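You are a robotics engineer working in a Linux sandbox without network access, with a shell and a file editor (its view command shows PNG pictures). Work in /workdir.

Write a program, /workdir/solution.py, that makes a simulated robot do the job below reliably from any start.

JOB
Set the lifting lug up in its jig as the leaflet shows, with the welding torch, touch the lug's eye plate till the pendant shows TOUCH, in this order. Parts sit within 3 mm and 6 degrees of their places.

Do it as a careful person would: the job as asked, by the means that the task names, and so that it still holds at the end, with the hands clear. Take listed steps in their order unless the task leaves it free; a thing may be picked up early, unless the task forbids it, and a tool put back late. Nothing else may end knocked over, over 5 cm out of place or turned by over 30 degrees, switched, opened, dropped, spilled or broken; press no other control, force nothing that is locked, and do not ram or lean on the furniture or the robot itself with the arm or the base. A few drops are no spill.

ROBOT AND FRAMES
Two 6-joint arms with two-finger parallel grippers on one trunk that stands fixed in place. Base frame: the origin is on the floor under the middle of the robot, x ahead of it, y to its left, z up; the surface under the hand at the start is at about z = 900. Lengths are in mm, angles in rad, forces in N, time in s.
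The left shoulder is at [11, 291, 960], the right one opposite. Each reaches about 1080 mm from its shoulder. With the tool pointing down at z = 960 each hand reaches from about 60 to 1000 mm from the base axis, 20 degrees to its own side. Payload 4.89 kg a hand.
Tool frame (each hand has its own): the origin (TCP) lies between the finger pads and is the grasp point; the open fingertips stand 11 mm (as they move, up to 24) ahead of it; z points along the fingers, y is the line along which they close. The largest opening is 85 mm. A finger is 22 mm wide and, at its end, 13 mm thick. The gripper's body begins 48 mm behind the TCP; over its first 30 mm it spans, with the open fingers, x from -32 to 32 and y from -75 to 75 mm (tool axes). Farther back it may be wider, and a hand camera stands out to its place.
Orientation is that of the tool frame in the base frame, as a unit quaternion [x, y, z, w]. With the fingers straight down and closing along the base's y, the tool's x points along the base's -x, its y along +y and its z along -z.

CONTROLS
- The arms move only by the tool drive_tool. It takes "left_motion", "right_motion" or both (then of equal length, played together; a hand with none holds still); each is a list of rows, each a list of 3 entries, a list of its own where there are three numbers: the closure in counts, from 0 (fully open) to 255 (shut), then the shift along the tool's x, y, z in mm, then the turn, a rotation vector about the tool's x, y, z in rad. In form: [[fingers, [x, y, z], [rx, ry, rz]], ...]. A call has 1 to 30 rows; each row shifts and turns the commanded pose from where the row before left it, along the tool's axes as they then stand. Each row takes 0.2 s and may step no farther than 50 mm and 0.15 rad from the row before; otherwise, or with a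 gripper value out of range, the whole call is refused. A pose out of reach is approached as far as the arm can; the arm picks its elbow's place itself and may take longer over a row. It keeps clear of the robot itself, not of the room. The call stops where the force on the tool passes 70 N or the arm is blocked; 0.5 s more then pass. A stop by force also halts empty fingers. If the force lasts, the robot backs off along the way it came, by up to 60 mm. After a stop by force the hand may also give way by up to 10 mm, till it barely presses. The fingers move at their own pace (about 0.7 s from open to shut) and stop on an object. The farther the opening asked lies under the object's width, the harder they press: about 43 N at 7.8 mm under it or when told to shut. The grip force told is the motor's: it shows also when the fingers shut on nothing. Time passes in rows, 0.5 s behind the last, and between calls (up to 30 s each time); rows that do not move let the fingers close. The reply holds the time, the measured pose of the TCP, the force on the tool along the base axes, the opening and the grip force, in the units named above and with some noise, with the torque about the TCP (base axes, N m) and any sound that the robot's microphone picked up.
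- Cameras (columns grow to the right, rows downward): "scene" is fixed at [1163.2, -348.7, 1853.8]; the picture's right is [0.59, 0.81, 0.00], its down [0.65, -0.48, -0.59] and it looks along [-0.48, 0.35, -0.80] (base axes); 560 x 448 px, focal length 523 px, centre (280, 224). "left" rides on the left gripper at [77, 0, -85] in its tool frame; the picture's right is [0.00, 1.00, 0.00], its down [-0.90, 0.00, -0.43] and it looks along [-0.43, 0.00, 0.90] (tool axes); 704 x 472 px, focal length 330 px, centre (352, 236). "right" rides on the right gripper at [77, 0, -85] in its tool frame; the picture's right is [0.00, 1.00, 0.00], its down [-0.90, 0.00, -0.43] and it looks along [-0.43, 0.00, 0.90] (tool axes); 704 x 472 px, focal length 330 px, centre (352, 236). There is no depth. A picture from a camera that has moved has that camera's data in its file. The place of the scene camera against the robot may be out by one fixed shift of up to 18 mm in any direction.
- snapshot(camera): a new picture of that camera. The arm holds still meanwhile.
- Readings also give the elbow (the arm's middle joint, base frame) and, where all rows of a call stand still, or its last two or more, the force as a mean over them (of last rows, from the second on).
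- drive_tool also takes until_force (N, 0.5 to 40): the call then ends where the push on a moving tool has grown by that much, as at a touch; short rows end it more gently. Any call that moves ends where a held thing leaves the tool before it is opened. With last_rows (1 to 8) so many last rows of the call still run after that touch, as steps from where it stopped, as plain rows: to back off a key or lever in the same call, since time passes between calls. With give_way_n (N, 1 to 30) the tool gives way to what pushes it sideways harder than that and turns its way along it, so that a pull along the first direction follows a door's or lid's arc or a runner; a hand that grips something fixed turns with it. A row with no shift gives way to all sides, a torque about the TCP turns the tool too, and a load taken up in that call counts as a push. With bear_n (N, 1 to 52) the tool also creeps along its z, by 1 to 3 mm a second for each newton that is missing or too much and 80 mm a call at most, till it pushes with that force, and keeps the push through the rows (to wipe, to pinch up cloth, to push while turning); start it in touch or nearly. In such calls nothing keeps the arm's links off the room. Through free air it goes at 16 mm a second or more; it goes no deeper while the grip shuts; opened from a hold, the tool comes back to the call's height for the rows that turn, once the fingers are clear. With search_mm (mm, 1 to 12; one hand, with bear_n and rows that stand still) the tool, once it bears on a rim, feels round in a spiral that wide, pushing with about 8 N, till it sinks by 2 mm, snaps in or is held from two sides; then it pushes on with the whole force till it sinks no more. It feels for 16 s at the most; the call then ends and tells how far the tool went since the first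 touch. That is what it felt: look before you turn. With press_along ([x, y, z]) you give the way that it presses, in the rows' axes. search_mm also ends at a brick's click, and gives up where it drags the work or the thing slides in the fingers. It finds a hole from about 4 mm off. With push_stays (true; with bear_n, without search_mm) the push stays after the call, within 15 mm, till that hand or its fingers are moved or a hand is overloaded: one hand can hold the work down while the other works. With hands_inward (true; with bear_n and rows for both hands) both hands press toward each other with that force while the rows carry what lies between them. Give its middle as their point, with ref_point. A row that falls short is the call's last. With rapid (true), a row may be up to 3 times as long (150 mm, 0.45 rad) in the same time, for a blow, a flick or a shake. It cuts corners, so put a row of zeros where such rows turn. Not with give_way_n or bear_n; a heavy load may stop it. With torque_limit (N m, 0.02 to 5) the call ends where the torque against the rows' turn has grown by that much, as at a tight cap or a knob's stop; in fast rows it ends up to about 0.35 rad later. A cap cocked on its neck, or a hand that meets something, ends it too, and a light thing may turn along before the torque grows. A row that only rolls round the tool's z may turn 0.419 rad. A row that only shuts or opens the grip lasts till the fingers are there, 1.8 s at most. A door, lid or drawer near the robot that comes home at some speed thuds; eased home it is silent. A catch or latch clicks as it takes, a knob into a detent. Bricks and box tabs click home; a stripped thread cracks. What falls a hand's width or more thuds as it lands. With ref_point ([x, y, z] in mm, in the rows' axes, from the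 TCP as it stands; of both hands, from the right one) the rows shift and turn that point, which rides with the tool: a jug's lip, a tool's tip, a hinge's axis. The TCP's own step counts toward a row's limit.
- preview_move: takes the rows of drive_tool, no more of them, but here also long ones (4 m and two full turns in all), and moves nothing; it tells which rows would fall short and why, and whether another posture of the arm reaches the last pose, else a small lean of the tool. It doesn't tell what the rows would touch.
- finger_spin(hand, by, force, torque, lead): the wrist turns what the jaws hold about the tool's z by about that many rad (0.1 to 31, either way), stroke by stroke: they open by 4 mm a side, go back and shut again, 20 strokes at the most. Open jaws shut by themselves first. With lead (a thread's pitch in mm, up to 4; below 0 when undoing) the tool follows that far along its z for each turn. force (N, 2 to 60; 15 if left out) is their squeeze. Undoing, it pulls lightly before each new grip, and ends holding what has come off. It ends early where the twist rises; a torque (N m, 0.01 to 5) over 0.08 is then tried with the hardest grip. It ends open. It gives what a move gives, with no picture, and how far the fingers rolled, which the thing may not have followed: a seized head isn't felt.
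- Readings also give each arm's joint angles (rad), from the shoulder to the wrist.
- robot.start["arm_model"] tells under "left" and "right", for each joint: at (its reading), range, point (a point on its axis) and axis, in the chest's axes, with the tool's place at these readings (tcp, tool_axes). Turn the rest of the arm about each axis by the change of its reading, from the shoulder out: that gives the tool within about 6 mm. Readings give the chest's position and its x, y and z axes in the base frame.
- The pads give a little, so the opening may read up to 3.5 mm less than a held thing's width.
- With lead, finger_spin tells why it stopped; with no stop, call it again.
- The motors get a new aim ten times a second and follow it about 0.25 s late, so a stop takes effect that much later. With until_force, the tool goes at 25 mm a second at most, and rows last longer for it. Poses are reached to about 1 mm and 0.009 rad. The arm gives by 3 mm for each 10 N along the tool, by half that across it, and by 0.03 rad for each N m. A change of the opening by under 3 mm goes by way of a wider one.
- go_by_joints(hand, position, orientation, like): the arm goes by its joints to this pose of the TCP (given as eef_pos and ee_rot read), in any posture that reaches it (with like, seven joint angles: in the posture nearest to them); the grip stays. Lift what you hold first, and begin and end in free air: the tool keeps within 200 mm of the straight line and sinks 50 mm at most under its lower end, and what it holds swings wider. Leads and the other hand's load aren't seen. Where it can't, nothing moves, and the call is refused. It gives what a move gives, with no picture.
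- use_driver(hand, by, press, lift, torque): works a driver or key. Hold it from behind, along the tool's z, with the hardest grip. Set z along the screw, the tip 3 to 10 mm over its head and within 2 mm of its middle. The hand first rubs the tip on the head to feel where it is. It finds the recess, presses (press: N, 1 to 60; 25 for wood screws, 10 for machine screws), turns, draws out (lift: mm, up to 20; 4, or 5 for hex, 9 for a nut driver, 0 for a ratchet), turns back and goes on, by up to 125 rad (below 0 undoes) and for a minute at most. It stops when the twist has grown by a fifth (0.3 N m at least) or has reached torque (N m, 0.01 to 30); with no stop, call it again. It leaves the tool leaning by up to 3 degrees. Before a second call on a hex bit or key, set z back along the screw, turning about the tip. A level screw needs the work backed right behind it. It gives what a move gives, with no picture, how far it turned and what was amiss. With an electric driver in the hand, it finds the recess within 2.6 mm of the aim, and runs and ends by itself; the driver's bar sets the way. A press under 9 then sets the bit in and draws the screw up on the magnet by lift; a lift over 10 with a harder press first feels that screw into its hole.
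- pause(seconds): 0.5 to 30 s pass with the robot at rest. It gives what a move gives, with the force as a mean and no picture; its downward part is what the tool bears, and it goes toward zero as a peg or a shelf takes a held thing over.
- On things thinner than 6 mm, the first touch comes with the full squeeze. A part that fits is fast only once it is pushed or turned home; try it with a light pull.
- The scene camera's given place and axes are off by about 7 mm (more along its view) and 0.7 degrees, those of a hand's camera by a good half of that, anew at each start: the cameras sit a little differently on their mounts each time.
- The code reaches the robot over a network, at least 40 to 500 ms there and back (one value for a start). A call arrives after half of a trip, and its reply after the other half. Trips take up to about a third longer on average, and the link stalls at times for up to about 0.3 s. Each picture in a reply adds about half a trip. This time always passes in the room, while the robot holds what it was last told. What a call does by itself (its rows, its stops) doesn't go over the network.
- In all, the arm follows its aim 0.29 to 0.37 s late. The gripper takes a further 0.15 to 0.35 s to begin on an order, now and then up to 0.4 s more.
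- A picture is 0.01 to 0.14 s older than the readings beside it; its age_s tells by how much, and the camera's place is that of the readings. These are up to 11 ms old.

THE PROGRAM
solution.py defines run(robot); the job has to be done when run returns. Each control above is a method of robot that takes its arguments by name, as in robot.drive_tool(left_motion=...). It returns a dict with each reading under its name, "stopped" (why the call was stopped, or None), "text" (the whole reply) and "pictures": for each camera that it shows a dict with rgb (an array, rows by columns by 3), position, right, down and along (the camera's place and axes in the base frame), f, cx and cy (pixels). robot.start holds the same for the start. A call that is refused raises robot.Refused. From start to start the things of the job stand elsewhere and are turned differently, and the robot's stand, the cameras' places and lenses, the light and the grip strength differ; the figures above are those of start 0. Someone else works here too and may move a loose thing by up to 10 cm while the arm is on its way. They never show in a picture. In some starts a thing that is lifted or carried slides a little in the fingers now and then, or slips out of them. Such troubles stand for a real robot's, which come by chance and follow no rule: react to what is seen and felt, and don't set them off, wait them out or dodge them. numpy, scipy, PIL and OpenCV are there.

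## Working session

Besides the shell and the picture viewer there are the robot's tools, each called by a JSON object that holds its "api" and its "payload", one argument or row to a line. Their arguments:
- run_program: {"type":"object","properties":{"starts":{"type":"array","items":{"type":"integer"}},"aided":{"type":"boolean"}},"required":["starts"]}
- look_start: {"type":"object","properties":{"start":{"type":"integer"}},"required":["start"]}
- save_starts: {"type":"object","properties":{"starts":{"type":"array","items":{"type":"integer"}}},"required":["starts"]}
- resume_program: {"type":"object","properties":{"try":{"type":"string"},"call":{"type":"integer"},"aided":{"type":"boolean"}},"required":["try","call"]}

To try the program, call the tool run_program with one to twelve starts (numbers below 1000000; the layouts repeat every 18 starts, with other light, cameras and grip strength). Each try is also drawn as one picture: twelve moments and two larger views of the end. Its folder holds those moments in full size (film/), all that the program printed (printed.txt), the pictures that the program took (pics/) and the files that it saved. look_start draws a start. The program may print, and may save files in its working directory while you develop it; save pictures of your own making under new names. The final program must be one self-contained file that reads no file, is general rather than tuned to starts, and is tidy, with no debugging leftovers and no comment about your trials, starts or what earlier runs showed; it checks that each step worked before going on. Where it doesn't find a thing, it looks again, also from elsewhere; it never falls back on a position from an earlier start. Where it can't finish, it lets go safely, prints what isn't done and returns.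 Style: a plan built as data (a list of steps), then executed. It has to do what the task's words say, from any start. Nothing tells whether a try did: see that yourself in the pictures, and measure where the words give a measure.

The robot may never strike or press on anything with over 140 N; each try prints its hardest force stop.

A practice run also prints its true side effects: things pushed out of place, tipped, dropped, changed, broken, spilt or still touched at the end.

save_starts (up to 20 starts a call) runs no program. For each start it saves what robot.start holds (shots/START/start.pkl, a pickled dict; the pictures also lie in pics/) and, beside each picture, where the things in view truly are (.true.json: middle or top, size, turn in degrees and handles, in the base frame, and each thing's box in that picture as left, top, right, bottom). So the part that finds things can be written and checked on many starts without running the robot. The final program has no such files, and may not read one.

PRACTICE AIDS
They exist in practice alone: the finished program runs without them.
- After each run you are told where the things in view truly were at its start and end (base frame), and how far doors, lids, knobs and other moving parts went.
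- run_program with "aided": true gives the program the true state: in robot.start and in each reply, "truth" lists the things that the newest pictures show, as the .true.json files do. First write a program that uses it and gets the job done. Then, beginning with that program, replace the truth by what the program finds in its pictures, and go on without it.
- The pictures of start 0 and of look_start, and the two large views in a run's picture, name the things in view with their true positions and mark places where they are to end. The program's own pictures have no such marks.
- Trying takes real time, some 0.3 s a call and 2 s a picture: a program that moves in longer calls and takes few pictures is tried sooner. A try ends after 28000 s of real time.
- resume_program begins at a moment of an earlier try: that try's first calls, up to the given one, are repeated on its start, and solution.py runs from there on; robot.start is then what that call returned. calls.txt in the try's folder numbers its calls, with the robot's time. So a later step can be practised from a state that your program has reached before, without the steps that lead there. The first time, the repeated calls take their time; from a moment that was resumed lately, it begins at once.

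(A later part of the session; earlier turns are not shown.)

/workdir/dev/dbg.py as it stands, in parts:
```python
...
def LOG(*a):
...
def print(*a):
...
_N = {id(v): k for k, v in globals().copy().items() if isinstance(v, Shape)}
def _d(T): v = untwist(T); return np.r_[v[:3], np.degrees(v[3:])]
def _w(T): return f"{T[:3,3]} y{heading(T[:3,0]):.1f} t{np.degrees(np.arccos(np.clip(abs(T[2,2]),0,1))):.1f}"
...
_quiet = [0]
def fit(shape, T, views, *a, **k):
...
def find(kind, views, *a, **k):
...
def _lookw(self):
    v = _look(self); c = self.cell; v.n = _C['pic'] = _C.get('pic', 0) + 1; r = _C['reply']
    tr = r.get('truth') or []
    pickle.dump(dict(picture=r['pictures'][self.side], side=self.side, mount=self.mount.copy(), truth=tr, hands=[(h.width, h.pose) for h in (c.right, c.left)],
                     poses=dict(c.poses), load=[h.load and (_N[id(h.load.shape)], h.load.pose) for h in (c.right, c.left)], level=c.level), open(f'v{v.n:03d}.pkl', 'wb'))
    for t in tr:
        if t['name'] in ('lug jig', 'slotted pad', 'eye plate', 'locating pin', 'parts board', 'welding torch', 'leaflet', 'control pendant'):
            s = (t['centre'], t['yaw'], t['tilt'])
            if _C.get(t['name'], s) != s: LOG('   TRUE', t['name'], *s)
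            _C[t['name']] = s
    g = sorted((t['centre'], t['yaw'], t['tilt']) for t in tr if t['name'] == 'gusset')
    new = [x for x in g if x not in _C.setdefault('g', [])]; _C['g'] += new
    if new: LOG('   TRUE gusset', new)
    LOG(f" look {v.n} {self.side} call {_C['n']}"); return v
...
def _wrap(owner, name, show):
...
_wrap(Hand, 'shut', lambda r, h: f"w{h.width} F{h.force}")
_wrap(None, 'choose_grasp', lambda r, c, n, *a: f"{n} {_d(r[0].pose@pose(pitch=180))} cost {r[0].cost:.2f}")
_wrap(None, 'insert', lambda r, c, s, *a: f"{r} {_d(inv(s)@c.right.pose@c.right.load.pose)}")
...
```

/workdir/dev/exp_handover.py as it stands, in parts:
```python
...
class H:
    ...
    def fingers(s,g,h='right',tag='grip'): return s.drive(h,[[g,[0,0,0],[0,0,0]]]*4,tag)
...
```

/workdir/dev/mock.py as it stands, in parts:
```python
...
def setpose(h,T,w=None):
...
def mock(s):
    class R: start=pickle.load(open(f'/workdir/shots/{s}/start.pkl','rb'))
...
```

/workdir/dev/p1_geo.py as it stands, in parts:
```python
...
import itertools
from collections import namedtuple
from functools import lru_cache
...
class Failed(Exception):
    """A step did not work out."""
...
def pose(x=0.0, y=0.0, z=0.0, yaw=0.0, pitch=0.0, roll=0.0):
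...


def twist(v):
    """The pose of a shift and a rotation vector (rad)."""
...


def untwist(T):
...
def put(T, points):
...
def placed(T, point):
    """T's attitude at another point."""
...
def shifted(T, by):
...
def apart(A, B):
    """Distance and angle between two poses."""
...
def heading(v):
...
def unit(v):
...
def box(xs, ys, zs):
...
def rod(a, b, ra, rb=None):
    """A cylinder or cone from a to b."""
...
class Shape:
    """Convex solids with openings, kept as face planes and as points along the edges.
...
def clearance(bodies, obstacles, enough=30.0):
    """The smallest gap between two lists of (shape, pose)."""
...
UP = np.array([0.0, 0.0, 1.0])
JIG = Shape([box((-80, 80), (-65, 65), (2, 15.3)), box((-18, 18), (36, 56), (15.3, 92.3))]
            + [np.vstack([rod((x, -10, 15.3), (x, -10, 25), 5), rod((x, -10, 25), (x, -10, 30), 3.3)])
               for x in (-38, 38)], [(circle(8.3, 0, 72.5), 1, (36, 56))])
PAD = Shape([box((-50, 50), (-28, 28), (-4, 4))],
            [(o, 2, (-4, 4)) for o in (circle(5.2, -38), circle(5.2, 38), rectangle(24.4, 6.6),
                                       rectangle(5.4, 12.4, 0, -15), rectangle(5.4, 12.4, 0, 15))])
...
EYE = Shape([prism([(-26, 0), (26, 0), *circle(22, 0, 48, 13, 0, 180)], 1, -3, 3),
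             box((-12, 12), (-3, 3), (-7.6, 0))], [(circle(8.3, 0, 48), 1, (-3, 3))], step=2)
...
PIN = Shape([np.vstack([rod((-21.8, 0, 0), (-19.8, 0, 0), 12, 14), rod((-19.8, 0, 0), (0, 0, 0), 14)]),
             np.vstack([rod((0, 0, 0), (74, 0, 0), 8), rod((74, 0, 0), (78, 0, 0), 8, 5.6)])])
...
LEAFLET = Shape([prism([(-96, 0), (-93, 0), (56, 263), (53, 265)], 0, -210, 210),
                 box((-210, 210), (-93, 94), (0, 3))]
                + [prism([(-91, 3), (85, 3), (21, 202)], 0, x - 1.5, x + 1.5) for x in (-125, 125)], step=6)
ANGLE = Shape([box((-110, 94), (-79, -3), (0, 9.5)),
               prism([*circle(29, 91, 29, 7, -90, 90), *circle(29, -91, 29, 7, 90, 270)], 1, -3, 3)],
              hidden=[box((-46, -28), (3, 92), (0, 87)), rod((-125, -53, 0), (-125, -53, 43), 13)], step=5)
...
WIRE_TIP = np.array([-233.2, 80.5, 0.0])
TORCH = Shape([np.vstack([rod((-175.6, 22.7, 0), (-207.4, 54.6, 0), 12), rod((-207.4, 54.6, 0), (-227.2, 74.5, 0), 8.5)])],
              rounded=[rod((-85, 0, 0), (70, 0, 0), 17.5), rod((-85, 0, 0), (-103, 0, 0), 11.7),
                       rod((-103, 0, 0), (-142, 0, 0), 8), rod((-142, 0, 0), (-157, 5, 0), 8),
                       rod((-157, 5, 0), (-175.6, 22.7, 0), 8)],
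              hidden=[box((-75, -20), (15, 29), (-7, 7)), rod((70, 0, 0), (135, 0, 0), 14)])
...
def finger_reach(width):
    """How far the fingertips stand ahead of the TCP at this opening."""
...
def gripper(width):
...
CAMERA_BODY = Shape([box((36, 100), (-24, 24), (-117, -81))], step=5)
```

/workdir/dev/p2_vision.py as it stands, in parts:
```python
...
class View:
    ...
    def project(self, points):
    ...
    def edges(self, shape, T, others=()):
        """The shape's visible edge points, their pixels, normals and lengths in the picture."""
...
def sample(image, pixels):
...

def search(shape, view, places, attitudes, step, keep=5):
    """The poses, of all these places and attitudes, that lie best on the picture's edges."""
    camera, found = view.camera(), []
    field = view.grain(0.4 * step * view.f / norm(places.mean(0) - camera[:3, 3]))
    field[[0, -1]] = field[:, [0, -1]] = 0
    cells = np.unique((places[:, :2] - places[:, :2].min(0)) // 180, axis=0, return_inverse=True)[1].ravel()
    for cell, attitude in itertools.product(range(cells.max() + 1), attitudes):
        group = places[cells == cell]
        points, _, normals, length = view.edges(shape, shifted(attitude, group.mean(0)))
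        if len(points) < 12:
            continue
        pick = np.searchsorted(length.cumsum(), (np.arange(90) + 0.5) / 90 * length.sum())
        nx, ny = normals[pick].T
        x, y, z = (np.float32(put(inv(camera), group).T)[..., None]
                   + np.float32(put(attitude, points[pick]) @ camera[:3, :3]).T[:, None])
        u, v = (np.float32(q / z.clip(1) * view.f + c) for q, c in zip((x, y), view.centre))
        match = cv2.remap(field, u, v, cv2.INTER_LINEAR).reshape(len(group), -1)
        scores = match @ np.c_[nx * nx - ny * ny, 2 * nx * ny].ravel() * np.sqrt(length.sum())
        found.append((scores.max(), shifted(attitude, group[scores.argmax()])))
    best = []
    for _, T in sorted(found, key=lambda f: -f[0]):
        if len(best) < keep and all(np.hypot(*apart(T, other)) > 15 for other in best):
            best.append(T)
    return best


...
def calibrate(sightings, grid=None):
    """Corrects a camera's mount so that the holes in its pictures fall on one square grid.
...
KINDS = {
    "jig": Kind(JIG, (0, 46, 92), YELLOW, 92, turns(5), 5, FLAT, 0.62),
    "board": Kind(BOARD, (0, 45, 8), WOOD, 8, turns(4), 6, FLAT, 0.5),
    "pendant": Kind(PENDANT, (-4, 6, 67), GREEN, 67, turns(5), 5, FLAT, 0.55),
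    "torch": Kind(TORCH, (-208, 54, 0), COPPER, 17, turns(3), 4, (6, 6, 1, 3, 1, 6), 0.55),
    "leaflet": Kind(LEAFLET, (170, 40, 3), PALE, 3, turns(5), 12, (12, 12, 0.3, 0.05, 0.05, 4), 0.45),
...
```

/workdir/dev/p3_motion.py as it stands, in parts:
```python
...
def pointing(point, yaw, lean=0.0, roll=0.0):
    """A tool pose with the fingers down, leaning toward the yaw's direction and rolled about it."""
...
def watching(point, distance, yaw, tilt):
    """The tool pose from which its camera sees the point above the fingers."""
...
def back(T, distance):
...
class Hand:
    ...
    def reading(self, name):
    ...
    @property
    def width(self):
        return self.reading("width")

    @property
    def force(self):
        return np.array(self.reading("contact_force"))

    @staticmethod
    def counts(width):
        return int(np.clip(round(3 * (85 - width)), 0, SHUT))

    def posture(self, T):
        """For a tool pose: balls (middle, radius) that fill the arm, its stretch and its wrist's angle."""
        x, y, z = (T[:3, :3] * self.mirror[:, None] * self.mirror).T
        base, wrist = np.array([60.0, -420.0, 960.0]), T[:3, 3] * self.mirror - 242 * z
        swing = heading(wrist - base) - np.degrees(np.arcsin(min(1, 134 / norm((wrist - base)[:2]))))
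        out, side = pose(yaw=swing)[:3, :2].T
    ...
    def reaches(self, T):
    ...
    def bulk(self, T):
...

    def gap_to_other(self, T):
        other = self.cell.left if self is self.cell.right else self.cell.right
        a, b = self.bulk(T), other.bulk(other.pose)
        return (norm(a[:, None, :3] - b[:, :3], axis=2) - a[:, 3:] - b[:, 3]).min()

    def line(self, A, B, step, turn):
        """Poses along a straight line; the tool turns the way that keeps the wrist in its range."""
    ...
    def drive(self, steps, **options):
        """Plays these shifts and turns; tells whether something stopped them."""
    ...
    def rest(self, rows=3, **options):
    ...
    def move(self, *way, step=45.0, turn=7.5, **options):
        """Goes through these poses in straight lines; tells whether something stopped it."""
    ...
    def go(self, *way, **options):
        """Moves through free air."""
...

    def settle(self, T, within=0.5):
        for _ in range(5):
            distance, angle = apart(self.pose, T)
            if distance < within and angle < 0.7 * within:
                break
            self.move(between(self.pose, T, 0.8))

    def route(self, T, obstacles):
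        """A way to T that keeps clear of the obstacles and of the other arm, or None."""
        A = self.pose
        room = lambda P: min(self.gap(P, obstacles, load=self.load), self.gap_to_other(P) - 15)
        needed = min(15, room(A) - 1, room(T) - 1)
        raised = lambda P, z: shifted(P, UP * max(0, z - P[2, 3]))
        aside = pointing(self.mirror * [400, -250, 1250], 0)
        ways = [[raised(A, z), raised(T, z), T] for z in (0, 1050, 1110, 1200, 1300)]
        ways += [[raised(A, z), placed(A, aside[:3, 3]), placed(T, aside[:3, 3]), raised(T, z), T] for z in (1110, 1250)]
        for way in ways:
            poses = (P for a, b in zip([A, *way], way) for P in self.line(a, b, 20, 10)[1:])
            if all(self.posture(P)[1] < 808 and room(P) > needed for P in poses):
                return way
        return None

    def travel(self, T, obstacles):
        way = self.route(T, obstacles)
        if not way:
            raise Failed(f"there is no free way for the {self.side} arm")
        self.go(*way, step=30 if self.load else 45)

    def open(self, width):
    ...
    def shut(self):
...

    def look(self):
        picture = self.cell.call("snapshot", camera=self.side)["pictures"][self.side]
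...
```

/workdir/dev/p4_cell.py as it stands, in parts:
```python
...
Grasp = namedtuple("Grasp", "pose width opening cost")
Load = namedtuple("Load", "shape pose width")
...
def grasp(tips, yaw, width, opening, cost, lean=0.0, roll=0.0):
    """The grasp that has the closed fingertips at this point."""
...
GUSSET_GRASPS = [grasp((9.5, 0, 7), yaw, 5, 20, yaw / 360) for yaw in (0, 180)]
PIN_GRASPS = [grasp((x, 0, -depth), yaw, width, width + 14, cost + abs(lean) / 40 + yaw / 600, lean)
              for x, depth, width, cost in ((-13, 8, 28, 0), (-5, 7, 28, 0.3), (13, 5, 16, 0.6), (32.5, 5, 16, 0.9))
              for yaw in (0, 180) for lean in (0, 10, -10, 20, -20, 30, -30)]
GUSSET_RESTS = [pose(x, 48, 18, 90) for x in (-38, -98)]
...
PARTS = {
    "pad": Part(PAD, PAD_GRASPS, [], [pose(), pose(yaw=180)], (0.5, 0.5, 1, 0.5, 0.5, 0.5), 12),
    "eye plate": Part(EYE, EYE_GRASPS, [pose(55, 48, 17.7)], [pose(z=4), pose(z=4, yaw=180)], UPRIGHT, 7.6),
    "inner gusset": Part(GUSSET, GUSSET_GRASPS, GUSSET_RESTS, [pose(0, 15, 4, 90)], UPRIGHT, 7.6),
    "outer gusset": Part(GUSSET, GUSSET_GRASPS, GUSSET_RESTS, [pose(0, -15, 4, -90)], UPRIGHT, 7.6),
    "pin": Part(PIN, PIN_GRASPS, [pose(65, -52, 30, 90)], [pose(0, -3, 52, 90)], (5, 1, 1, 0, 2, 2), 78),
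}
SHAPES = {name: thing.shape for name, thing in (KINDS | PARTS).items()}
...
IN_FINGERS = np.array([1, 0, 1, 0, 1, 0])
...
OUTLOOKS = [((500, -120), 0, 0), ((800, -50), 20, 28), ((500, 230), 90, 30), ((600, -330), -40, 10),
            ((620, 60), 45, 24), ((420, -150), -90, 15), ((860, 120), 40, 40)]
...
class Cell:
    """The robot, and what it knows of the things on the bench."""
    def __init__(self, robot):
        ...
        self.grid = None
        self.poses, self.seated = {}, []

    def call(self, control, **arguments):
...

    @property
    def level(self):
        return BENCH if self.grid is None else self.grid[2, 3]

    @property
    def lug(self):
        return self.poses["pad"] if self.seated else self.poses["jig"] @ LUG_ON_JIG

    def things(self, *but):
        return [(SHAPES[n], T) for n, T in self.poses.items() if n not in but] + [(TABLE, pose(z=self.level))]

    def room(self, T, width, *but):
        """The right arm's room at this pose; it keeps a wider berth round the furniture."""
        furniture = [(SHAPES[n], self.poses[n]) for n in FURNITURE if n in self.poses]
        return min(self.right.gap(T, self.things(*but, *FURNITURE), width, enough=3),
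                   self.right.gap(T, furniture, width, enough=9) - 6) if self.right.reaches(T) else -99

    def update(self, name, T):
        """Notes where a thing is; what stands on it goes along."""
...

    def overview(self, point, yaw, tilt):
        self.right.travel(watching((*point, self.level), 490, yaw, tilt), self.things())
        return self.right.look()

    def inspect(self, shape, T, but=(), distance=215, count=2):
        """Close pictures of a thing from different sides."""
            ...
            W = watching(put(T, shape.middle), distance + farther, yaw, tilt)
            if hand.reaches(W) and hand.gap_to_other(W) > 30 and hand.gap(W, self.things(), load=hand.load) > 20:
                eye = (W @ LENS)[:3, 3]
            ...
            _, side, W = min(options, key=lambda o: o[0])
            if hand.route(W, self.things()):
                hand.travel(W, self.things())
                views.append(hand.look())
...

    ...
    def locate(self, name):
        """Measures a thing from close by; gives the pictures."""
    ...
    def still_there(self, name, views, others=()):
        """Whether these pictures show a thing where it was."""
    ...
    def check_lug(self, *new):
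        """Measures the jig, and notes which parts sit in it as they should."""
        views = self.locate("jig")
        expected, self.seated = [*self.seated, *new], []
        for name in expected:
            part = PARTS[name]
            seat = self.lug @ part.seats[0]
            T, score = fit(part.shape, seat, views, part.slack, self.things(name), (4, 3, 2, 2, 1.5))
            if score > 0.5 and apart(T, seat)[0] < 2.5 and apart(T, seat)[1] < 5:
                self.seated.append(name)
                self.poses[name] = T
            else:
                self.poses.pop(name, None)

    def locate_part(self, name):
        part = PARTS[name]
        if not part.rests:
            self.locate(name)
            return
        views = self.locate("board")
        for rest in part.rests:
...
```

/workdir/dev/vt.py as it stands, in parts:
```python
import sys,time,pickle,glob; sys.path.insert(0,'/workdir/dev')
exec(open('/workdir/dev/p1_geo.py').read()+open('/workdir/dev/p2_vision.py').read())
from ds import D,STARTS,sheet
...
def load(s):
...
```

```bash
cd /workdir; python3 - <<'E'
def sub(p,*pairs):
    s=open(p).read()
    for a,b in pairs:
        assert s.count(a)==1,(p,a,s.count(a))
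        s=s.replace(a,b)
    open(p,'w').write(s)
sub('dev/p3_motion.py',
('''    @staticmethod
    def counts''','''    @property
    def other(self):
        return self.cell.left if self is self.cell.right else self.cell.right

    @property
    def held(self):
        """Where the held thing is."""
        return self.pose @ self.load.pose

    def holding(self, T):
        """The tool pose that puts the held thing at T."""
        return T @ inv(self.load.pose)

    def note_hold(self, T):
        self.load = self.load._replace(pose=inv(self.pose) @ T)

    @staticmethod
    def counts'''),
('''    def gap_to_other(self, T):
        other = self.cell.left if self is self.cell.right else self.cell.right
        a, b = self.bulk(T), other.bulk(other.pose)
        return (norm(a[:, None, :3] - b[:, :3], axis=2) - a[:, 3:] - b[:, 3]).min()
''','''    def gap_to_other(self, T, other_at=None):
        a, b = self.bulk(T), self.other.bulk(self.other.pose if other_at is None else other_at)
        return (norm(a[:, None, :3] - b[:, :3], axis=2) - a[:, 3:] - b[:, 3]).min()

    def leeway(self, T):
        """The room at this pose from the things on the bench, the other arm and what that holds."""
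        carried = [(self.other.load.shape, self.other.held)] if self.other.load else []
        return min(self.gap(T, self.cell.things() + carried, load=self.load), self.gap_to_other(T) - 15)
'''),
('''    def settle(self, T, within=0.5):
        for _ in range(5):''','''    def settle(self, T, within=0.7):
        for _ in range(4):'''),
('''    def route(self, T, obstacles):
        """A way to T that keeps clear of the obstacles and of the other arm, or None."""
        A = self.pose
        room = lambda P: min(self.gap(P, obstacles, load=self.load), self.gap_to_other(P) - 15)
        needed = min(15, room(A) - 1, room(T) - 1)''','''    def route(self, T):
        """A free way to T, or None."""
        A = self.pose
        needed = min(15, self.leeway(A) - 1, self.leeway(T) - 1)'''),
('''and room(P) > needed''','''and self.leeway(P) > needed'''),
('''    def travel(self, T, obstacles):
        way = self.route(T, obstacles)''','''    def travel(self, T):
        way = self.route(T)'''),
('''    def look(self):''','''    def grip(self, load):
        """Shuts on a thing; opens again and backs off if it is not between the fingers."""
        opening = self.width
        self.shut()
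        if abs(self.width - load.width) > 3:
            self.open(opening)
            self.go(back(self.pose, 50))
            raise Failed(f"the {self.side} hand did not catch hold")
        self.load = load._replace(width=self.width)

    def look(self):'''),
)
sub('dev/p2_vision.py',
('''def search(shape''','''def best_fit(shape, guesses, views, slack, others=(), reaches=(6, 4, 3, 2, 2, 1.5)):
    return max((fit(shape, T, views, slack, others, reaches) for T in guesses), key=lambda f: f[1])


def search(shape'''))
sub('dev/p4_cell.py',
('''PIN_GRASPS = [grasp((x, 0, -depth), yaw, width, width + 14, cost + abs(lean) / 40 + yaw / 600, lean)
              for x, depth, width, cost in ((-13, 8, 28, 0), (-5, 7, 28, 0.3), (13, 5, 16, 0.6), (32.5, 5, 16, 0.9))
              for yaw in (0, 180) for lean in (0, 10, -10, 20, -20, 30, -30)]''',
'''PIN_GRASPS = [Grasp(pose(x, roll=roll) @ back(pointing((0, 0, 0), yaw, lean), finger_reach(28) - 8), 28, 40,
                    (x + 13) / 30 + abs(lean) / 40 + abs(roll) / 40 + yaw / 300)
              for x, yaw, lean, roll in itertools.product((-13, -4), (0, 180), range(-30, 31, 10), (0, 20, -20))]'''),
('''(0.5, 0.5, 1, 0.5, 0.5, 0.5), 12)''','''(0.5, 0.5, 1, 0.5, 0.5, 0.5), 14)'''),
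('''[pose(65, -52, 30, 90)], [pose(0, -3, 52, 90)], (5, 1, 1, 0, 2, 2), 78)''','''[pose(64.5, -52, 30, 90)], [pose(0, -3, 52, 90)], (5, 1, 1, 0, 0.3, 1), 78)'''),
('''        self.poses, self.seated = {}, []
''','''        self.poses, self.seated, self.reached = {}, [], set()
        self.torch_home = self.handover = None
'''),
('''490, yaw, tilt), self.things())''','''490, yaw, tilt))'''),
('''if hand.reaches(W) and hand.gap_to_other(W) > 30 and hand.gap(W, self.things(), load=hand.load) > 20:''','''if hand.reaches(W) and hand.leeway(W) > 20:'''),
('''            if hand.route(W, self.things()):
                hand.travel(W, self.things())''','''            if hand.route(W):
                hand.travel(W)'''),
('''        views = self.locate("jig")
        expected, self.seated = [*self.seated, *new], []
        for name in expected:
            part = PARTS[name]
            seat = self.lug @ part.seats[0]
            T, score = fit(part.shape, seat, views, part.slack, self.things(name), (4, 3, 2, 2, 1.5))
            if score > 0.5 and apart(T, seat)[0] < 2.5 and apart(T, seat)[1] < 5:
                self.seated.append(name)
                self.poses[name] = T
            else:
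                self.poses.pop(name, None)
''','''        views = self.locate("jig")
        expected, self.seated = [name for name in PARTS if name in (*self.seated, *new)], []
        for name in expected:
            part, others = PARTS[name], self.things(name)
            seat = self.lug @ part.seats[0]
            way_out = pose(-1) if name == "pin" else pose(z=1)
            guesses = [seat @ pose(*way_out[:3, 3] * d) for d in np.arange(0, min(part.depth, 30) + 1, 3.8)]
            T, score = best_fit(part.shape, guesses, views, part.slack, others, (4, 3, 2, 2, 1.5))
            in_sight = sum(view.edges(part.shape, seat, others)[3].sum() for view in views)
            if in_sight < 90 and name not in new:
                T, score = self.poses[name], 1.0
            if score < 0.5:
                del self.poses[name]
                continue
            self.poses[name] = T
            if apart(T, seat)[0] < 2.5 and apart(T, seat)[1] < 5:
                self.seated.append(name)
'''),
)
E
cat > dev/p5_steps.py <<'E'


# ---------------------------------------------------------------- steps: setting up the lug

PARKED = pointing((330, 560, 1350), 0)


def survey(cell):
    """Calibrates the right camera and finds what stands on the bench."""
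    for hand in (cell.left, cell.right):
        hand.go(shifted(hand.pose, UP * max(0, 1330 - hand.pose[2, 3])))
    cell.left.go(PARKED)
    views = []
    for outlook in OUTLOOKS:
        views.append(cell.overview(*outlook))
        if len(views) < 3:
            continue
        cell.grid = calibrate(cell.right.sightings)
        for view, (name, kind) in itertools.product(views if len(views) == 3 else views[-1:], KINDS.items()):
            if name not in cell.poses:
                found = find(kind, [view, *(v for v in views if v is not view)], cell.level)
                cell.poses.update({name: T for T, score in found[:1] if score > kind.good})
        missing = [name for name in KINDS if name not in cell.poses and name != "steel angle"]
        if not missing:
            break
    else:
        raise Failed("not found: " + ", ".join(missing))
    for name, nth in (("eye plate", 0), ("inner gusset", 0), ("outer gusset", 1), ("pin", 0)):
        cell.poses[name] = cell.poses["board"] @ PARTS[name].rests[nth]
    cell.check_lug()


def room_to_take(cell, name, g):
    T = cell.poses[name] @ g.pose
    return min(cell.room(back(T, d), w, name) for d, w in ((0, g.opening), (0, g.width), (30, g.opening)))


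def choose_grasp(cell, name):
    """The grasp that leaves the most room both where the part lies and where it goes."""
    part, best = PARTS[name], (-4, None)
    for g in sorted(part.grasps, key=lambda g: g.cost):
        if 2 - g.cost <= best[0]:
            break
        room = min(2, room_to_take(cell, name, g))
        if room - g.cost > best[0]:
            merit = min(room, choose_seat(cell, name, g.pose, g.width)[0]) - g.cost
            best = max(best, (merit, g), key=lambda b: b[0])
    if best[1] is None:
        raise Failed(f"there is no room to take the {name}")
    return best[1]


def choose_seat(cell, name, tool, width):
    """The way round in which a part goes in best with the tool so placed on it, and the room for that."""
    seats = [cell.lug @ seat for seat in PARTS[name].seats]
    return max(((min(cell.room(shifted(S @ tool, UP * d), width + 8, name) for d in (0, 25)), S) for S in seats),
               key=lambda s: s[0])


def pick(cell, name, g):
    """Shuts on a thing that has been located, unless it was moved meanwhile."""
    hand, T = cell.right, cell.poses[name] @ g.pose
    hand.closure = hand.counts(g.opening)
    hand.travel(back(T, 60))
    if not cell.still_there(name, [hand.look()]):
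        raise Failed(f"the {name} is no longer where it was")
    hand.settle(back(T, 32), 1.2)
    if hand.move(back(T, 3), step=5, until_force=5):
        hand.go(back(hand.pose, 60))
        raise Failed(f"something is in the way at the {name}")
    hand.settle(T)
    error = untwist(inv(hand.pose) @ T) * IN_FINGERS
    hand.grip(Load(SHAPES[name], twist(error) @ inv(g.centred), g.width))
    del cell.poses[name]


def lift(hand):
    hand.go(shifted(hand.pose, 20 * UP), step=5)
    hand.go(shifted(hand.pose, 40 * UP), step=20)


def check_hold(cell):
    """Measures how the part sits in the fingers; tells whether the jig is still where it was."""
    hand = cell.right
    view, shape = hand.look(), hand.load.shape
    slack = {PAD: (3, 2, 3, 5, 6, 1), PIN: (3, 0.5, 3, 0, 5, 0.5)}.get(shape, (3, 0.5, 3, 0.5, 3, 0.5))
    T, score = fit(shape, hand.held, [view], slack, reaches=(10, 8, 6, 4, 3, 2, 2, 1.5))
    if shape in (PAD, PIN) and score > 0.6:
        hand.note_hold(T)
    return cell.still_there("jig", [view], [(shape, hand.held)])


def insert(cell, seat, depth):
    """Lowers the held part into its seat; tells whether it went home."""
    hand = cell.right
    S = hand.holding(seat)
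    height = lambda: hand.held[2, 3] - seat[2, 3]
    hand.settle(shifted(S, UP * (depth + 16)), 1.2)
    if hand.move(shifted(S, UP * (depth + 3)), step=3, until_force=4):
        return False
    hand.settle(shifted(S, UP * (depth + 3)), 0.5)
    down = -UP @ hand.pose[:3, :3]
    hand.drive([np.r_[down, 0, 0, 0]] * int(depth + 6), until_force=4)
    for radius in (3, 6):
        if height() > depth - 2:
            hand.rest(bear_n=8, search_mm=radius, press_along=down.tolist())
    if 1.5 < height() < depth - 2:
        hand.rest(10, bear_n=8, give_way_n=1.5, press_along=down.tolist())
    return height() < 2.5


def release(cell, name, opening):
    """Leaves the held part in the jig and looks whether it sits there."""
    hand = cell.right
    cell.poses[name] = hand.held
    hand.open(opening)
    hand.go(back(hand.pose, 40), step=8)
    hand.go(shifted(hand.pose, UP * 40))
    hand.closure = 0
    cell.check_lug(name)


def set_part(cell, name):
    """Takes a part and stands it in its seat."""
    hand, part = cell.right, PARTS[name]
    if not hand.load:
        cell.locate_part(name)
        pick(cell, name, choose_grasp(cell, name))
        lift(hand)
    _, seat = choose_seat(cell, name, inv(hand.load.pose), hand.width)
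    hand.travel(shifted(hand.holding(seat), UP * 75))
    if not check_hold(cell):
        cell.check_lug()
        raise Failed("the jig is no longer where it was")
    if not insert(cell, seat, part.depth):
        hand.go(shifted(hand.pose, UP * 60), step=10)
        raise Failed(f"the {name} did not go in")
    release(cell, name, hand.width + 10)


def pin_gap(cell, T):
    """How far the head of the pin at this pose is from the eye plate."""
    return -(inv(cell.lug @ PARTS["pin"].seats[0]) @ T)[0, 3]


def pin_stroke(cell, tool, start):
    """How near to the eye plate the pin's head can be brought from this gap with the tool so placed on it."""
    seat, nearest = cell.lug @ PARTS["pin"].seats[0], np.inf
    for gap in np.linspace(start, 0, int(start / 2) + 2):
        if cell.room(seat @ pose(-gap) @ tool, 36, *PARTS) < 0.5:
            break
        nearest = gap
    return nearest


def choose_pin_grasp(cell, start):
    """The simplest grasp of those that bring the pin farthest in."""
    best = (min(start - 3, 23), None)
    for g in sorted(PIN_GRASPS, key=lambda g: g.cost):
        if best[0] > 0 and room_to_take(cell, "pin", g) > 0.5:
            best = min(best, (pin_stroke(cell, g.pose, start), g), key=lambda b: b[0])
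    if best[1] is None:
        raise Failed("there is no room to push the pin in")
    return best[1]


def push_pin(cell, end):
    """Pushes the held pin along the bore, giving way to what it meets; tells whether it got there."""
    hand, seat = cell.right, cell.lug @ PARTS["pin"].seats[0]
    along = seat[:3, 0]
    for _ in range(6):
        free = hand.force
        hand.move(shifted(hand.pose, along * (pin_gap(cell, hand.held) - end + 1.5)), step=2, until_force=4)
        if pin_gap(cell, hand.held) < end + 1.5:
            return True
        hand.rest(4)
        push = hand.force - free
        hand.move(shifted(hand.pose, 1.2 * unit(push - along * (push @ along)) - 4 * along))
    return False


def set_pin(cell):
    """Pushes the pin home, with a new grip on the way where the hand has no room beside the jig."""
    hand, seat = cell.right, lambda: cell.lug @ PARTS["pin"].seats[0]
    begun = "pin" in cell.poses and apart(cell.poses["pin"], seat())[0] < 35
    if begun:
        cell.poses["pin"] = seat() @ pose(-pin_gap(cell, cell.poses["pin"]))
        pick(cell, "pin", choose_pin_grasp(cell, pin_gap(cell, cell.poses["pin"])))
    else:
        if not hand.load:
            cell.locate_part("pin")
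            pick(cell, "pin", choose_pin_grasp(cell, 84))
            lift(hand)
        upright = inv(pose(roll=np.degrees(np.arctan2(hand.held[2, 1], hand.held[2, 2]))))
        hand.travel(shifted(hand.holding(seat() @ pose(-84)), UP * 45))
        if not check_hold(cell):
            cell.check_lug()
            raise Failed("the jig is no longer where it was")
        hand.go(hand.holding(seat() @ pose(-84)), step=10)
        hand.settle(hand.holding(seat() @ pose(-83)), 0.5)
    end = pin_stroke(cell, inv(hand.load.pose), pin_gap(cell, hand.held))
    if not push_pin(cell, min(end, 23)) and pin_gap(cell, hand.held) > 24:
        hand.go(hand.holding(seat() @ pose(-84)), step=4)
        raise Failed("the pin did not go in")
    release(cell, "pin", 38)
E
python3 - <<'E'
def sub(p,*pairs):
    s=open(p).read()
    for a,b in pairs:
        assert s.count(a)==1,(p,a,s.count(a))
        s=s.replace(a,b)
    open(p,'w').write(s)
sub('/workdir/dev/p5_steps.py',
('''        upright = inv(pose(roll=np.degrees(np.arctan2(hand.held[2, 1], hand.held[2, 2]))))
''',''),
('''    hand, T = cell.right, cell.poses[name] @ g.pose
    hand.closure''','''    hand, T = cell.right, cell.poses[name] @ g.pose
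    centred = g.pose if name != "pad" else pointing(g.pose[:3, 3] * [1, 0, 1], heading(-g.pose[:3, 0]))
    hand.closure'''),
('inv(g.centred)','inv(centred)'))
E
cat > dev/p6_torch.py <<'E'


# ---------------------------------------------------------------- steps: the torch

# The handle lies beyond both arms' reach in places, so the right hand lifts the torch by its neck and gives
# the handle to the left. The lift follows the pull of the cable: it is given in the frame of the torch where
# it lies, as places of the neck's bend with a roll, and the tail keeps pointing at CABLE.
BEND = np.array([-163.0, 9.5, 0.0])
CABLE = np.array([195.0, -55.0, -27.0])
LIFT = [((-194, 56, 43), 0), ((-224, 120, 113), 0), ((-250, 206, 173), 5), ((-256, 329, 193), 10)]
NECK_GRASP = Grasp(back(pointing(BEND, -35, 30), finger_reach(17) - 11), 17.5, 40, 0)
HANDLE_GRASPS = [Grasp(back(pointing((20, 0, 0), 0, lean, roll), 5), 35.5, 85, 0)
                 for lean, roll in ((5, -18), (5, -10), (10, -10), (15, -5), (20, 0))]
GENTLY = dict(step=12, turn=3)


def lifted(home):
    """The torch's poses on its way from where it lies to where it is handed over."""
    way = []
    for point, roll in LIFT:
        tail = unit(CABLE - point)
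        way.append(home @ pose(*point, heading(tail), -np.degrees(np.arcsin(tail[2])), -roll) @ pose(*-BEND))
    return way


def measure_torch(hand, views, swings=(0,)):
    """Finds how the torch sits in this hand; it may have swung about the line between the fingers."""
    guesses = [hand.pose @ pose(pitch=swing) @ hand.load.pose for swing in swings]
    T, score = best_fit(TORCH, guesses, views, (15, 15, 15, 10, 6, 6), hand.cell.things(), (14, 10, 8, 6, 4, 3, 2, 2, 1.5))
    if score < 0.5:
        raise Failed("the torch was not seen in the hand")
    hand.note_hold(T)


def wait_for_torch(cell, way):
    """Brings the left hand to a place over the hand-over that is out of the right arm's way."""
    left, handle = cell.left, way[-1][:3, 3]
    spots = [pointing(handle + (x, y, z), heading(way[-1][:3, 0]), lean)
             for z, y, x, lean in itertools.product((230, 190), (70, 110, 150), (50, 0, -50), (0, 15, 30))]
    for W in spots:
        if (left.reaches(W) and left.leeway(W) > 20 and left.route(W)
                and min(left.gap_to_other(W, T @ NECK_GRASP.pose) for T in way) > 30):
            left.closure = 0
            left.travel(W)
            left.look()
            calibrate(left.sightings, cell.grid)
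            return
    raise Failed("there is no place for the left hand to wait")


def take_torch(cell):
    """Lifts the torch by its neck and passes its handle to the left hand."""
    right, left = cell.right, cell.left
    if not right.load:
        cell.locate("pendant")
        cell.locate("torch")
        if cell.torch_home is None:
            cell.torch_home = cell.poses["torch"]
        way = lifted(cell.torch_home)
        wait_for_torch(cell, way)
        pick(cell, "torch", NECK_GRASP)
        right.go(*(T @ NECK_GRASP.pose for T in way), **GENTLY)
    views = [left.look(), right.look()]
    measure_torch(right, views, range(-18, 19, 6))
    for g in HANDLE_GRASPS:
        over = lambda: back(right.held @ g.pose @ pose(pitch=-10), 50)
        if left.reaches(right.held @ g.pose) and left.reaches(over()):
            break
    else:
        raise Failed("the left hand does not reach the handle")
    left.go(over(), step=25)
    measure_torch(right, [*views, left.look()])
    if left.move(right.held @ g.pose, step=5, turn=2, until_force=6):
        left.go(over())
        raise Failed("something is in the way at the handle")
    cell.handover = right.held
    left.grip(Load(TORCH, inv(left.pose) @ right.held, g.width))
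    right.open(60)
    right.go(back(right.pose, 70), step=20)
    measure_torch(left, [right.look(), left.look()], range(-18, 19, 6))


def choose_touch(cell):
    """The torch's pose with the wire on the eye plate's rim, and the rim's normal there."""
    left, eye, best = cell.left, cell.poses["eye plate"], (0, None, None)
    lug = [(SHAPES[name], cell.poses[name]) for name in ("jig", "eye plate", "pin")]
    for yaw, pitch, roll in itertools.product((-3, -13, 7), (0, -8), (32, 24, 40)):
        attitude = pose(yaw=heading(cell.handover[:3, 0]) + yaw, pitch=pitch, roll=-roll)
        for arc in np.radians([0, 20, -20, 40, -40]):
            normal = eye[:3, :3] @ [np.sin(arc), 0, np.cos(arc)]
            T = placed(attitude, put(eye, (0, 0, 48)) + 22 * normal - put(attitude, WIRE_TIP))
            tool = left.holding(T)
            if left.reaches(tool) and left.reaches(shifted(tool, 40 * UP)):
                merit = min(clearance([(TORCH, T)], lug, 6) / 6, left.gap(tool, cell.things(), enough=20) / 20)
                merit -= abs(arc) / 8 + abs(yaw) / 100 + abs(pitch) / 40 + abs(roll - 32) / 100
                best = max(best, (merit, T, normal), key=lambda b: b[0])
    if best[1] is None:
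        raise Failed("there is no room to bring the torch to the eye plate")
    return best[1:]


def display(cell, view):
    """The pendant's display, seen straight on."""
    u, v = np.meshgrid(np.linspace(-34, 26, 240), np.linspace(14.5, -2.5, 68))
    return sample(view.rgb, view.project(put(cell.poses["pendant"], np.dstack([u, v, 67 + 0 * u]))))


def shows_touch(cell, view):
    return True


def touch_eye_plate(cell):
    """Sets the wire on the eye plate till the pendant shows TOUCH."""
    right, left = cell.right, cell.left
    right.closure = 0
    right.travel(watching(cell.lug[:3, 3] - [0, 230, 0], 400, 60, 15))
    for height in (45, 12):
        T, normal = choose_touch(cell)
        hover = left.holding(shifted(T, height * normal))
        left.go(placed(hover, np.r_[hover[:2, 3], max(hover[2, 3], left.pose[2, 3])]), hover, **GENTLY)
        views = cell.inspect(NOZZLE, left.held, distance=200)
        measure_torch(left, views, range(-9, 10, 3) if height > 20 else (0,))
        if not cell.still_there("jig", views, [(TORCH, left.held)]):
            raise Failed("the jig is no longer where it was")
    view, = cell.inspect(DISPLAY, cell.poses["pendant"], ["pendant"], 200, 1)
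    target = put(T, WIRE_TIP)
    left.settle(shifted(left.pose, target + 6 * normal - put(left.held, WIRE_TIP)))
    hover = shifted(left.pose, 25 * normal)
    left.move(shifted(left.pose, -14 * normal), step=1, until_force=2)
    for _ in range(3):
        left.rest(5)
        if shows_touch(cell, right.look()):
            left.rest(10)
            left.go(hover, step=4)
            return
        left.move(shifted(left.pose, -2 * normal), step=1, until_force=2)
    left.go(hover, step=4)
    raise Failed("the pendant did not show TOUCH")


def hand_torch_back(cell):
    right, left = cell.right, cell.left
    right.travel(watching(cell.lug[:3, 3] - [0, 230, 0], 400, 60, 15))
    left.go(shifted(left.pose, 25 * UP), left.holding(cell.handover), **GENTLY)
    right.closure = right.counts(60)
    measure_torch(left, [*cell.inspect(NOZZLE, left.held, distance=220), left.look()], range(-9, 10, 3))
    T = left.held @ NECK_GRASP.pose
    right.travel(back(T, 70))
    right.settle(back(T, 35), 1.2)
    if right.move(T, step=4, until_force=5):
        right.go(back(T, 70))
        raise Failed("something is in the way at the neck")
    right.grip(Load(TORCH, inv(right.pose) @ left.held, NECK_GRASP.width))
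    left.open(85)
    left.go(back(left.pose @ pose(pitch=-10), 60), step=15)


def put_torch_back(cell):
    """Gives the neck back to the right hand, which lays the torch down where it lay."""
    right, left, home = cell.right, cell.left, cell.torch_home
    way = lifted(home)
    if left.load:
        hand_torch_back(cell)
        wait_for_torch(cell, way)
    if right.load:
        right.go(*(T @ NECK_GRASP.pose for T in [*way[::-1], shifted(home, 15 * UP)]), **GENTLY)
        right.move(home @ NECK_GRASP.pose, step=2, until_force=8)
        right.open(NECK_GRASP.opening)
        right.go(back(right.pose, 60), step=15)
        cell.poses["torch"] = home
    left.travel(PARKED)
    right.closure = 0
    cell.locate("torch")
    distance, angle = apart(cell.poses["torch"], home)
    if distance > 30 or angle > 15:
        raise Failed("the torch does not lie where it lay")


def finish(cell):
    cell.check_lug()
    cell.right.travel(pointing((400, -250, 1250), 0))
E
cat > dev/p7_plan.py <<'E'


# ---------------------------------------------------------------- the plan

# A step is done once its goal is reached: for a part, as long as it is seen to sit in its place.
Step = namedtuple("Step", "goal what action arguments")
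PLAN = [
    Step("survey", "find the things on the bench", survey, ()),
    Step("pad", "set the pad on the dowels", set_part, ("pad",)),
    Step("eye plate", "stand the eye plate in the long slot", set_part, ("eye plate",)),
    Step("inner gusset", "stand a gusset between the eye plate and the post", set_part, ("inner gusset",)),
    Step("outer gusset", "stand a gusset on the other side", set_part, ("outer gusset",)),
    Step("pin", "push the pin through the eye plate and the post", set_pin, ()),
    Step("torch", "take the torch", take_torch, ()),
    Step("touch", "touch the eye plate till the pendant shows TOUCH", touch_eye_plate, ()),
    Step("torch back", "put the torch back", put_torch_back, ()),
    Step("clear", "look the lug over and take the hands clear", finish, ()),
]
TRIES = 3


def run(robot):
    cell, tries = Cell(robot), Counter()
    while left_to_do := [step for step in PLAN if step.goal not in (*cell.seated, *cell.reached)]:
        step = left_to_do[0]
        tries[step.goal] += 1
        if tries[step.goal] > TRIES:
            print("not done:", "; ".join(step.what for step in left_to_do))
            return
        try:
            step.action(cell, *step.arguments)
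            cell.reached |= {step.goal} - set(PARTS)
        except (Failed, robot.Refused) as trouble:
            print(f"trouble ({step.what}): {trouble}")
    print("done")
E
python3 - <<'E'
def sub(p,*pairs):
    s=open(p).read()
    for a,b in pairs:
        assert s.count(a)==1,(p,a,s.count(a))
        s=s.replace(a,b)
    open(p,'w').write(s)
sub('/workdir/dev/p1_geo.py',("import namedtuple","import Counter, namedtuple"),
('''TABLE = ''','''NOZZLE = Shape([rod((-175.6, 22.7, 0), WIRE_TIP, 12, 8)])
DISPLAY = Shape([box((-34, 26), (-2.5, 14.5), (66, 67))])
TABLE = '''))
sub('/workdir/dev/dbg.py',
("_wrap(None, 'choose_grasp', lambda r, c, n, *a: f\"{n} {_d(r[0].pose@pose(pitch=180))} cost {r[0].cost:.2f}\")",
"""_wrap(None, 'choose_grasp', lambda r, c, n, *a: f"{n} {_d(r.pose@pose(pitch=180))} cost {r.cost:.2f}")
_wrap(None, 'choose_pin_grasp', lambda r, c, n, *a: f"{n:.1f} {_d(r.pose@pose(pitch=180))} cost {r.cost:.2f}")
_wrap(None, 'push_pin', lambda r, c, e: f"{r} end {e:.1f} gap {pin_gap(c, c.right.held):.1f}")
_wrap(None, 'choose_touch', lambda r, c: f"{Rotation.from_matrix(r[0][:3,:3]).as_euler('ZYX',True)} tip {put(r[0],WIRE_TIP)} n {r[1]*100}")
_wrap(None, 'measure_torch', lambda r, h, *a: f"{h.side} tip {put(h.held,WIRE_TIP)} hold {_d(h.load.pose@pose(pitch=180))} F{h.force} M{np.array(h.reading('moment'))*10}")
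_wrap(None, 'calibrate', lambda r, s, *a: f"{len(s)} mount {_d(twist(s[0][0].mount))} level {r[2,3]:.1f}")
_best = best_fit
def best_fit(shape, guesses, views, *a, **k):
    _quiet[0] += 1; R, s = _best(shape, guesses, views, *a, **k); _quiet[0] -= 1
    if not _quiet[0]: LOG(f"  best {_N.get(id(shape))} v{[v.n for v in views]} {s:.2f} d{_d(inv(guesses[len(guesses)//2 if shape is TORCH else 0])@R)} -> {_w(R)}")
    return R, s
def _step(st):
    def f(c, *a):
        LOG(f"## {st.goal} call {_C.get('n')} t{c.readings['time']} cpu{time.process_time():.0f}")
        pickle.dump(dict(poses=c.poses, seated=c.seated, reached=c.reached, grid=c.grid, torch_home=c.torch_home, handover=c.handover, n=_C.get('n'),
            hands=[(h.mount, h.closure, h.load and (_N[id(h.load.shape)], *h.load[1:])) for h in (c.right, c.left)]), open(f"state{_C.get('n', 0):03d}.pkl", 'wb'))
        st.action(c, *a)
    return st._replace(action=f)
PLAN[:] = map(_step, PLAN)"""),
("'welding torch', 'leaflet'","'welding torch', 'torch nozzle', 'leaflet'"))
E
cat > /tmp/a.py <<'E'
exec(open('/workdir/dev/mock.py').read())
for s in (0,1,2,3,6,7,13,14,15):
    t=time.time(); c=mock(s); L,R=c.left,c.right
    c.poses['pad']=c.lug; c.seated=['pad']
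    for n in list(PARTS)[1:4]: c.poses[n]=c.lug@PARTS[n].seats[0]; c.seated.append(n)
    c.poses['pin']=c.poses['board']@PARTS['pin'].rests[0]
    g=choose_pin_grasp(c,84); e=pin_stroke(c,g.pose,84); o=[g.cost,e]
    seat=c.lug@PARTS['pin'].seats[0]
    while e>0:
        c.poses['pin']=seat@pose(-e); g=choose_pin_grasp(c,e); e=pin_stroke(c,g.pose,e); o+=[g.cost,e]
    c.poses['pin']=seat; t1=time.time()-t
    home=c.poses['torch']; way=lifted(home); setpose(R,back(home@NECK_GRASP.pose,200))
    W=[]; L.travel=lambda T:W.append(T); L.look=lambda:0; calibrate=lambda *a:0
    wait_for_torch(c,way); del c.poses['torch']
    setpose(R,way[-1]@NECK_GRASP.pose,17); setpose(L,W[0])
    for i,g in enumerate(HANDLE_GRASPS):
        over=back(way[-1]@g.pose@pose(pitch=-10),50)
        if L.reaches(way[-1]@g.pose) and L.reaches(over): break
    pts=L.line(W[0],over,20,10)+L.line(over,way[-1]@g.pose,20,10)
    gaps=min(L.gap_to_other(P) for P in pts),min(L.gap(P,c.things()) for P in pts),max(L.posture(P)[1] for P in pts)
    setpose(L,way[-1]@g.pose,35); L.load=Load(TORCH,inv(g.pose),35); c.handover=way[-1]
    T,n=choose_touch(c); lug=[(SHAPES[name], c.poses[name]) for name in ("jig", "eye plate", "pin")]
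    pts=L.line(L.pose,shifted(L.holding(T),45*UP),20,5)
    print(s,np.array(o),f'{t1:.0f}s wait',W[0][:3,3]-way[-1][:3,3],'g',i,np.array(gaps),'touch',Rotation.from_matrix(T[:3,:3]).as_euler('ZYX',True),n,round(clearance([(TORCH,T)],lug),1),round(L.gap(L.holding(T),c.things())),round(min(L.gap(P,c.things()) for P in pts)),f'{time.time()-t:.0f}s')
E
python3 /tmp/a.py
```

```text
0 [0. 0.] 1s wait [ 50.  70. 230.] g 0 [ 46.   30.  783.6] touch [ 39.6   0.  -32. ] [0. 0. 1.] 4.9 26 30 2s
1 [0. 0.] 0s wait [-50. 110. 230.] g 0 [ 26.8  30.  790.6] touch [ 39.6   0.  -32. ] [0. 0. 1.] 4.9 24 30 3s
2 [0. 0.] 0s wait [ 50. 150. 230.] g 1 [ 34.5  30.  791.7] touch [ 29.6   0.  -32. ] [0. 0. 1.] 3.9 14 30 4s
3 [0. 0.] 0s wait [ 50. 110. 230.] g 0 [ 42.8  30.  767.8] touch [ 39.6   0.  -32. ] [0. 0. 1.] 4.9 25 30 3s
6 [0. 0.] 0s wait [ 50. 110. 230.] g 0 [ 42.8  30.  758.1] touch [ 29.6  -0.  -40. ] [ 0.3 -0.6  0.8] 4.9 21 30 3sTraceback (most recent call last):
  File "/tmp/a.py", line 7, in <module>
    g=choose_pin_grasp(c,84); e=pin_stroke(c,g.pose,84); o=[g.cost,e]
  File "<string>", line 1034, in choose_pin_grasp
Failed: there is no room to push the pin in
```

```bash
cd /workdir; cat > /tmp/b.py <<'E'
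exec(open('/workdir/dev/mock.py').read())
for s in (7,15,14):
    t=time.time(); c=mock(s); L,R=c.left,c.right
    c.poses['pad']=c.lug; c.seated=['pad']
    for n in list(PARTS)[1:4]: c.poses[n]=c.lug@PARTS[n].seats[0]; c.seated.append(n)
    c.poses['pin']=c.poses['board']@PARTS['pin'].rests[0]
    print(s,'jig',c.poses['jig'][:2,3],heading(c.poses['jig'][:3,0]),'leaflet',c.poses['leaflet'][:2,3])
    res=[]
    for (x,w,dep),yaw,lean,roll in itertools.product(((-13,28,8),(-4,28,8),(0,28,8),(13,16,5),(32.5,16,5)),(0,180),range(-40,41,10),(0,10,20,30,-10,-20,-30)):
        g=Grasp(pose(x, roll=roll) @ back(pointing((0, 0, 0), yaw, lean), finger_reach(w) - dep), w, w+12,0)
        if room_to_take(c,'pin',g)>.5: res.append((round(pin_stroke(c,g.pose,84),1),x,yaw,lean,roll))
    res.sort(); print(len(res),[r for r in res if r[0]<60][:25])
E
python3 /tmp/b.py
```

```text
7 jig [467.  39.] 165.0 leaflet [485. 355.]
169 []
15 jig [437. 101.] 177.0 leaflet [435. 455.]
179 [(np.float64(0.0), -13, 0, -40, -20), (np.float64(0.0), -13, 0, -40, -10), (np.float64(0.0), -13, 0, -40, 0), (np.float64(0.0), -13, 0, -40, 10), (np.float64(0.0), -13, 0, -40, 20), (np.float64(0.0), -13, 0, -30, 20), (np.float64(0.0), -13, 0, -20, 20), (np.float64(0.0), -13, 0, -10, -30), (np.float64(0.0), -13, 0, -10, 30), (np.float64(0.0), -13, 0, 0, -30), (np.float64(0.0), -13, 180, 0, -30), (np.float64(0.0), -13, 180, 10, -30), (np.float64(0.0), -13, 180, 10, -20), (np.float64(0.0), -13, 180, 10, 30), (np.float64(0.0), -13, 180, 20, -20), (np.float64(0.0), -13, 180, 20, -10), (np.float64(0.0), -13, 180, 20, 0), (np.float64(0.0), -13, 180, 30, -20), (np.float64(0.0), -13, 180, 30, -10), (np.float64(0.0), -13, 180, 30, 20), (np.float64(0.0), -4, 0, -40, -10), (np.float64(0.0), -4, 0, -40, 0), (np.float64(0.0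), -4, 0, -40, 10), (np.float64(0.0), -4, 0, -30, -20), (np.float64(0.0), -4, 0, -30, 10)]
14 jig [552. 113.] 132.0 leaflet [585. 455.]
195 [(np.float64(0.0), -13, 0, -10, -30), (np.float64(0.0), -13, 0, 0, -30), (np.float64(0.0), -13, 0, 0, -20), (np.float64(0.0), -13, 180, 0, -30), (np.float64(0.0), -13, 180, 0, -20), (np.float64(0.0), -13, 180, 0, -10), (np.float64(0.0), -13, 180, 10, -30), (np.float64(0.0), -13, 180, 10, -20), (np.float64(0.0), -13, 180, 10, -10), (np.float64(0.0), -13, 180, 20, -20), (np.float64(0.0), -13, 180, 20, -10), (np.float64(0.0), -13, 180, 30, -20), (np.float64(0.0), -13, 180, 30, -10), (np.float64(0.0), -4, 0, -10, -30), (np.float64(0.0), -4, 0, 0, -30), (np.float64(0.0), -4, 0, 0, -20), (np.float64(0.0), -4, 180, 0, -30), (np.float64(0.0), -4, 180, 0, -20), (np.float64(0.0), -4, 180, 0, -10), (np.float64(0.0), -4, 180, 10, -30), (np.float64(0.0), -4, 180, 10, -20), (np.float64(0.0), -4, 180, 10, -10), (np.float64(0.0), -4, 180, 20, -20), (np.float64(0.0), -4, 180, 20, -10), (np.float64(0.0), -4, 180, 30, -20)]
```

```bash
cd /workdir; cat > /tmp/b.py <<'E'
exec(open('/workdir/dev/mock.py').read())
for s in (7,):
    t=time.time(); c=mock(s); L,R=c.left,c.right
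    c.poses['pad']=c.lug; c.seated=['pad']
    for n in list(PARTS)[1:4]: c.poses[n]=c.lug@PARTS[n].seats[0]; c.seated.append(n)
    c.poses['pin']=c.poses['board']@PARTS['pin'].rests[0]; seat=c.lug@PARTS['pin'].seats[0]
    res=[]
    for (x,w,dep),yaw,lean,roll in itertools.product(((-13,28,8),(-4,28,8),(13,16,5)),(0,180),range(-50,51,10),(0,10,20,30,40,-10,-20,-30,-40)):
        g=Grasp(pose(x, roll=roll) @ back(pointing((0, 0, 0), yaw, lean), finger_reach(w) - dep), w, w+12,0)
        T=seat@pose(-82)@g.pose
        if not R.reaches(T): continue
        lf=[(LEAFLET,c.poses['leaflet'])]
        b=R.posture(T)[0]; arm=(LEAFLET.distance(put(inv(lf[0][1]),b[:,:3]))-b[:,3])
        hand=clearance([(gripper(36),T),(CAMERA_BODY,T)],lf)
        if min(arm.min(),hand)>-3:
            st=[gap for gap in range(82,-1,-2) if R.gap(seat@pose(-gap)@g.pose,[(JIG,c.poses['jig']),(EYE,c.poses['eye plate']),(ANGLE,c.poses['steel angle'])],36,enough=3)<.5]
            res.append((max(st,default=-1),x,yaw,lean,roll,round(arm.min()),round(hand),round(room_to_take(c,'pin',g),1)))
    res.sort()
    for r in res[:40]: print(*r)
E
python3 /tmp/b.py
```

```text
-1 -13 0 10 -30 15 -3 1.1
-1 -13 180 -10 -30 15 -3 1.1
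0 -13 0 20 -30 19 -1 -0.2
0 -13 180 -20 -30 19 -1 -99
4 -13 0 -20 -40 30 -1 -3.1
4 -13 180 20 -40 30 -1 -3.1
6 -13 0 -30 -30 46 0 -1.3
6 -13 0 -30 -20 41 -2 2.1
6 -13 180 30 -30 46 0 -1.3
6 -13 180 30 -20 41 -2 2.1
6 -13 180 30 -10 35 -3 -99
8 -13 0 -30 -40 51 4 -4.0
8 -13 180 30 -40 51 4 -4.0
8 -4 0 -10 -30 10 -3 1.1
8 -4 0 20 -30 19 -3 -0.2
8 -4 180 -20 -30 19 -3 -99
8 -4 180 10 -30 10 -3 1.1
10 -13 0 -40 -30 64 5 -2.1
10 -13 0 -40 30 35 -2 -2.1
10 -4 0 -10 -40 26 -1 -1.9
10 -4 180 10 -40 26 -1 -1.9
12 -13 0 -40 -40 69 8 -3.9
12 -13 0 -40 -20 60 2 1.3
12 -13 0 -40 10 45 -2 3
12 -13 0 -40 20 40 -2 1.3
12 -13 0 -40 40 31 -2 -3.6
12 -4 0 -20 -40 39 5 -3.1
12 -4 0 -20 -30 33 2 -0.2
12 -4 0 -20 -20 28 -1 3
12 -4 180 20 -40 39 5 -3.1
12 -4 180 20 -30 33 2 -0.2
12 -4 180 20 -20 28 -1 3
16 -4 0 -30 -40 59 10 -4.0
16 -4 0 -30 -30 55 7 -1.3
16 -4 0 -30 -20 49 4 1.7
16 -4 0 -30 10 32 0 2.9
16 -4 0 -30 20 27 -1 1.5
16 -4 0 -30 30 26 0 -1.3
16 -4 0 -30 40 35 -1 -4.0
16 -4 180 30 -40 59 10 -4.0
```

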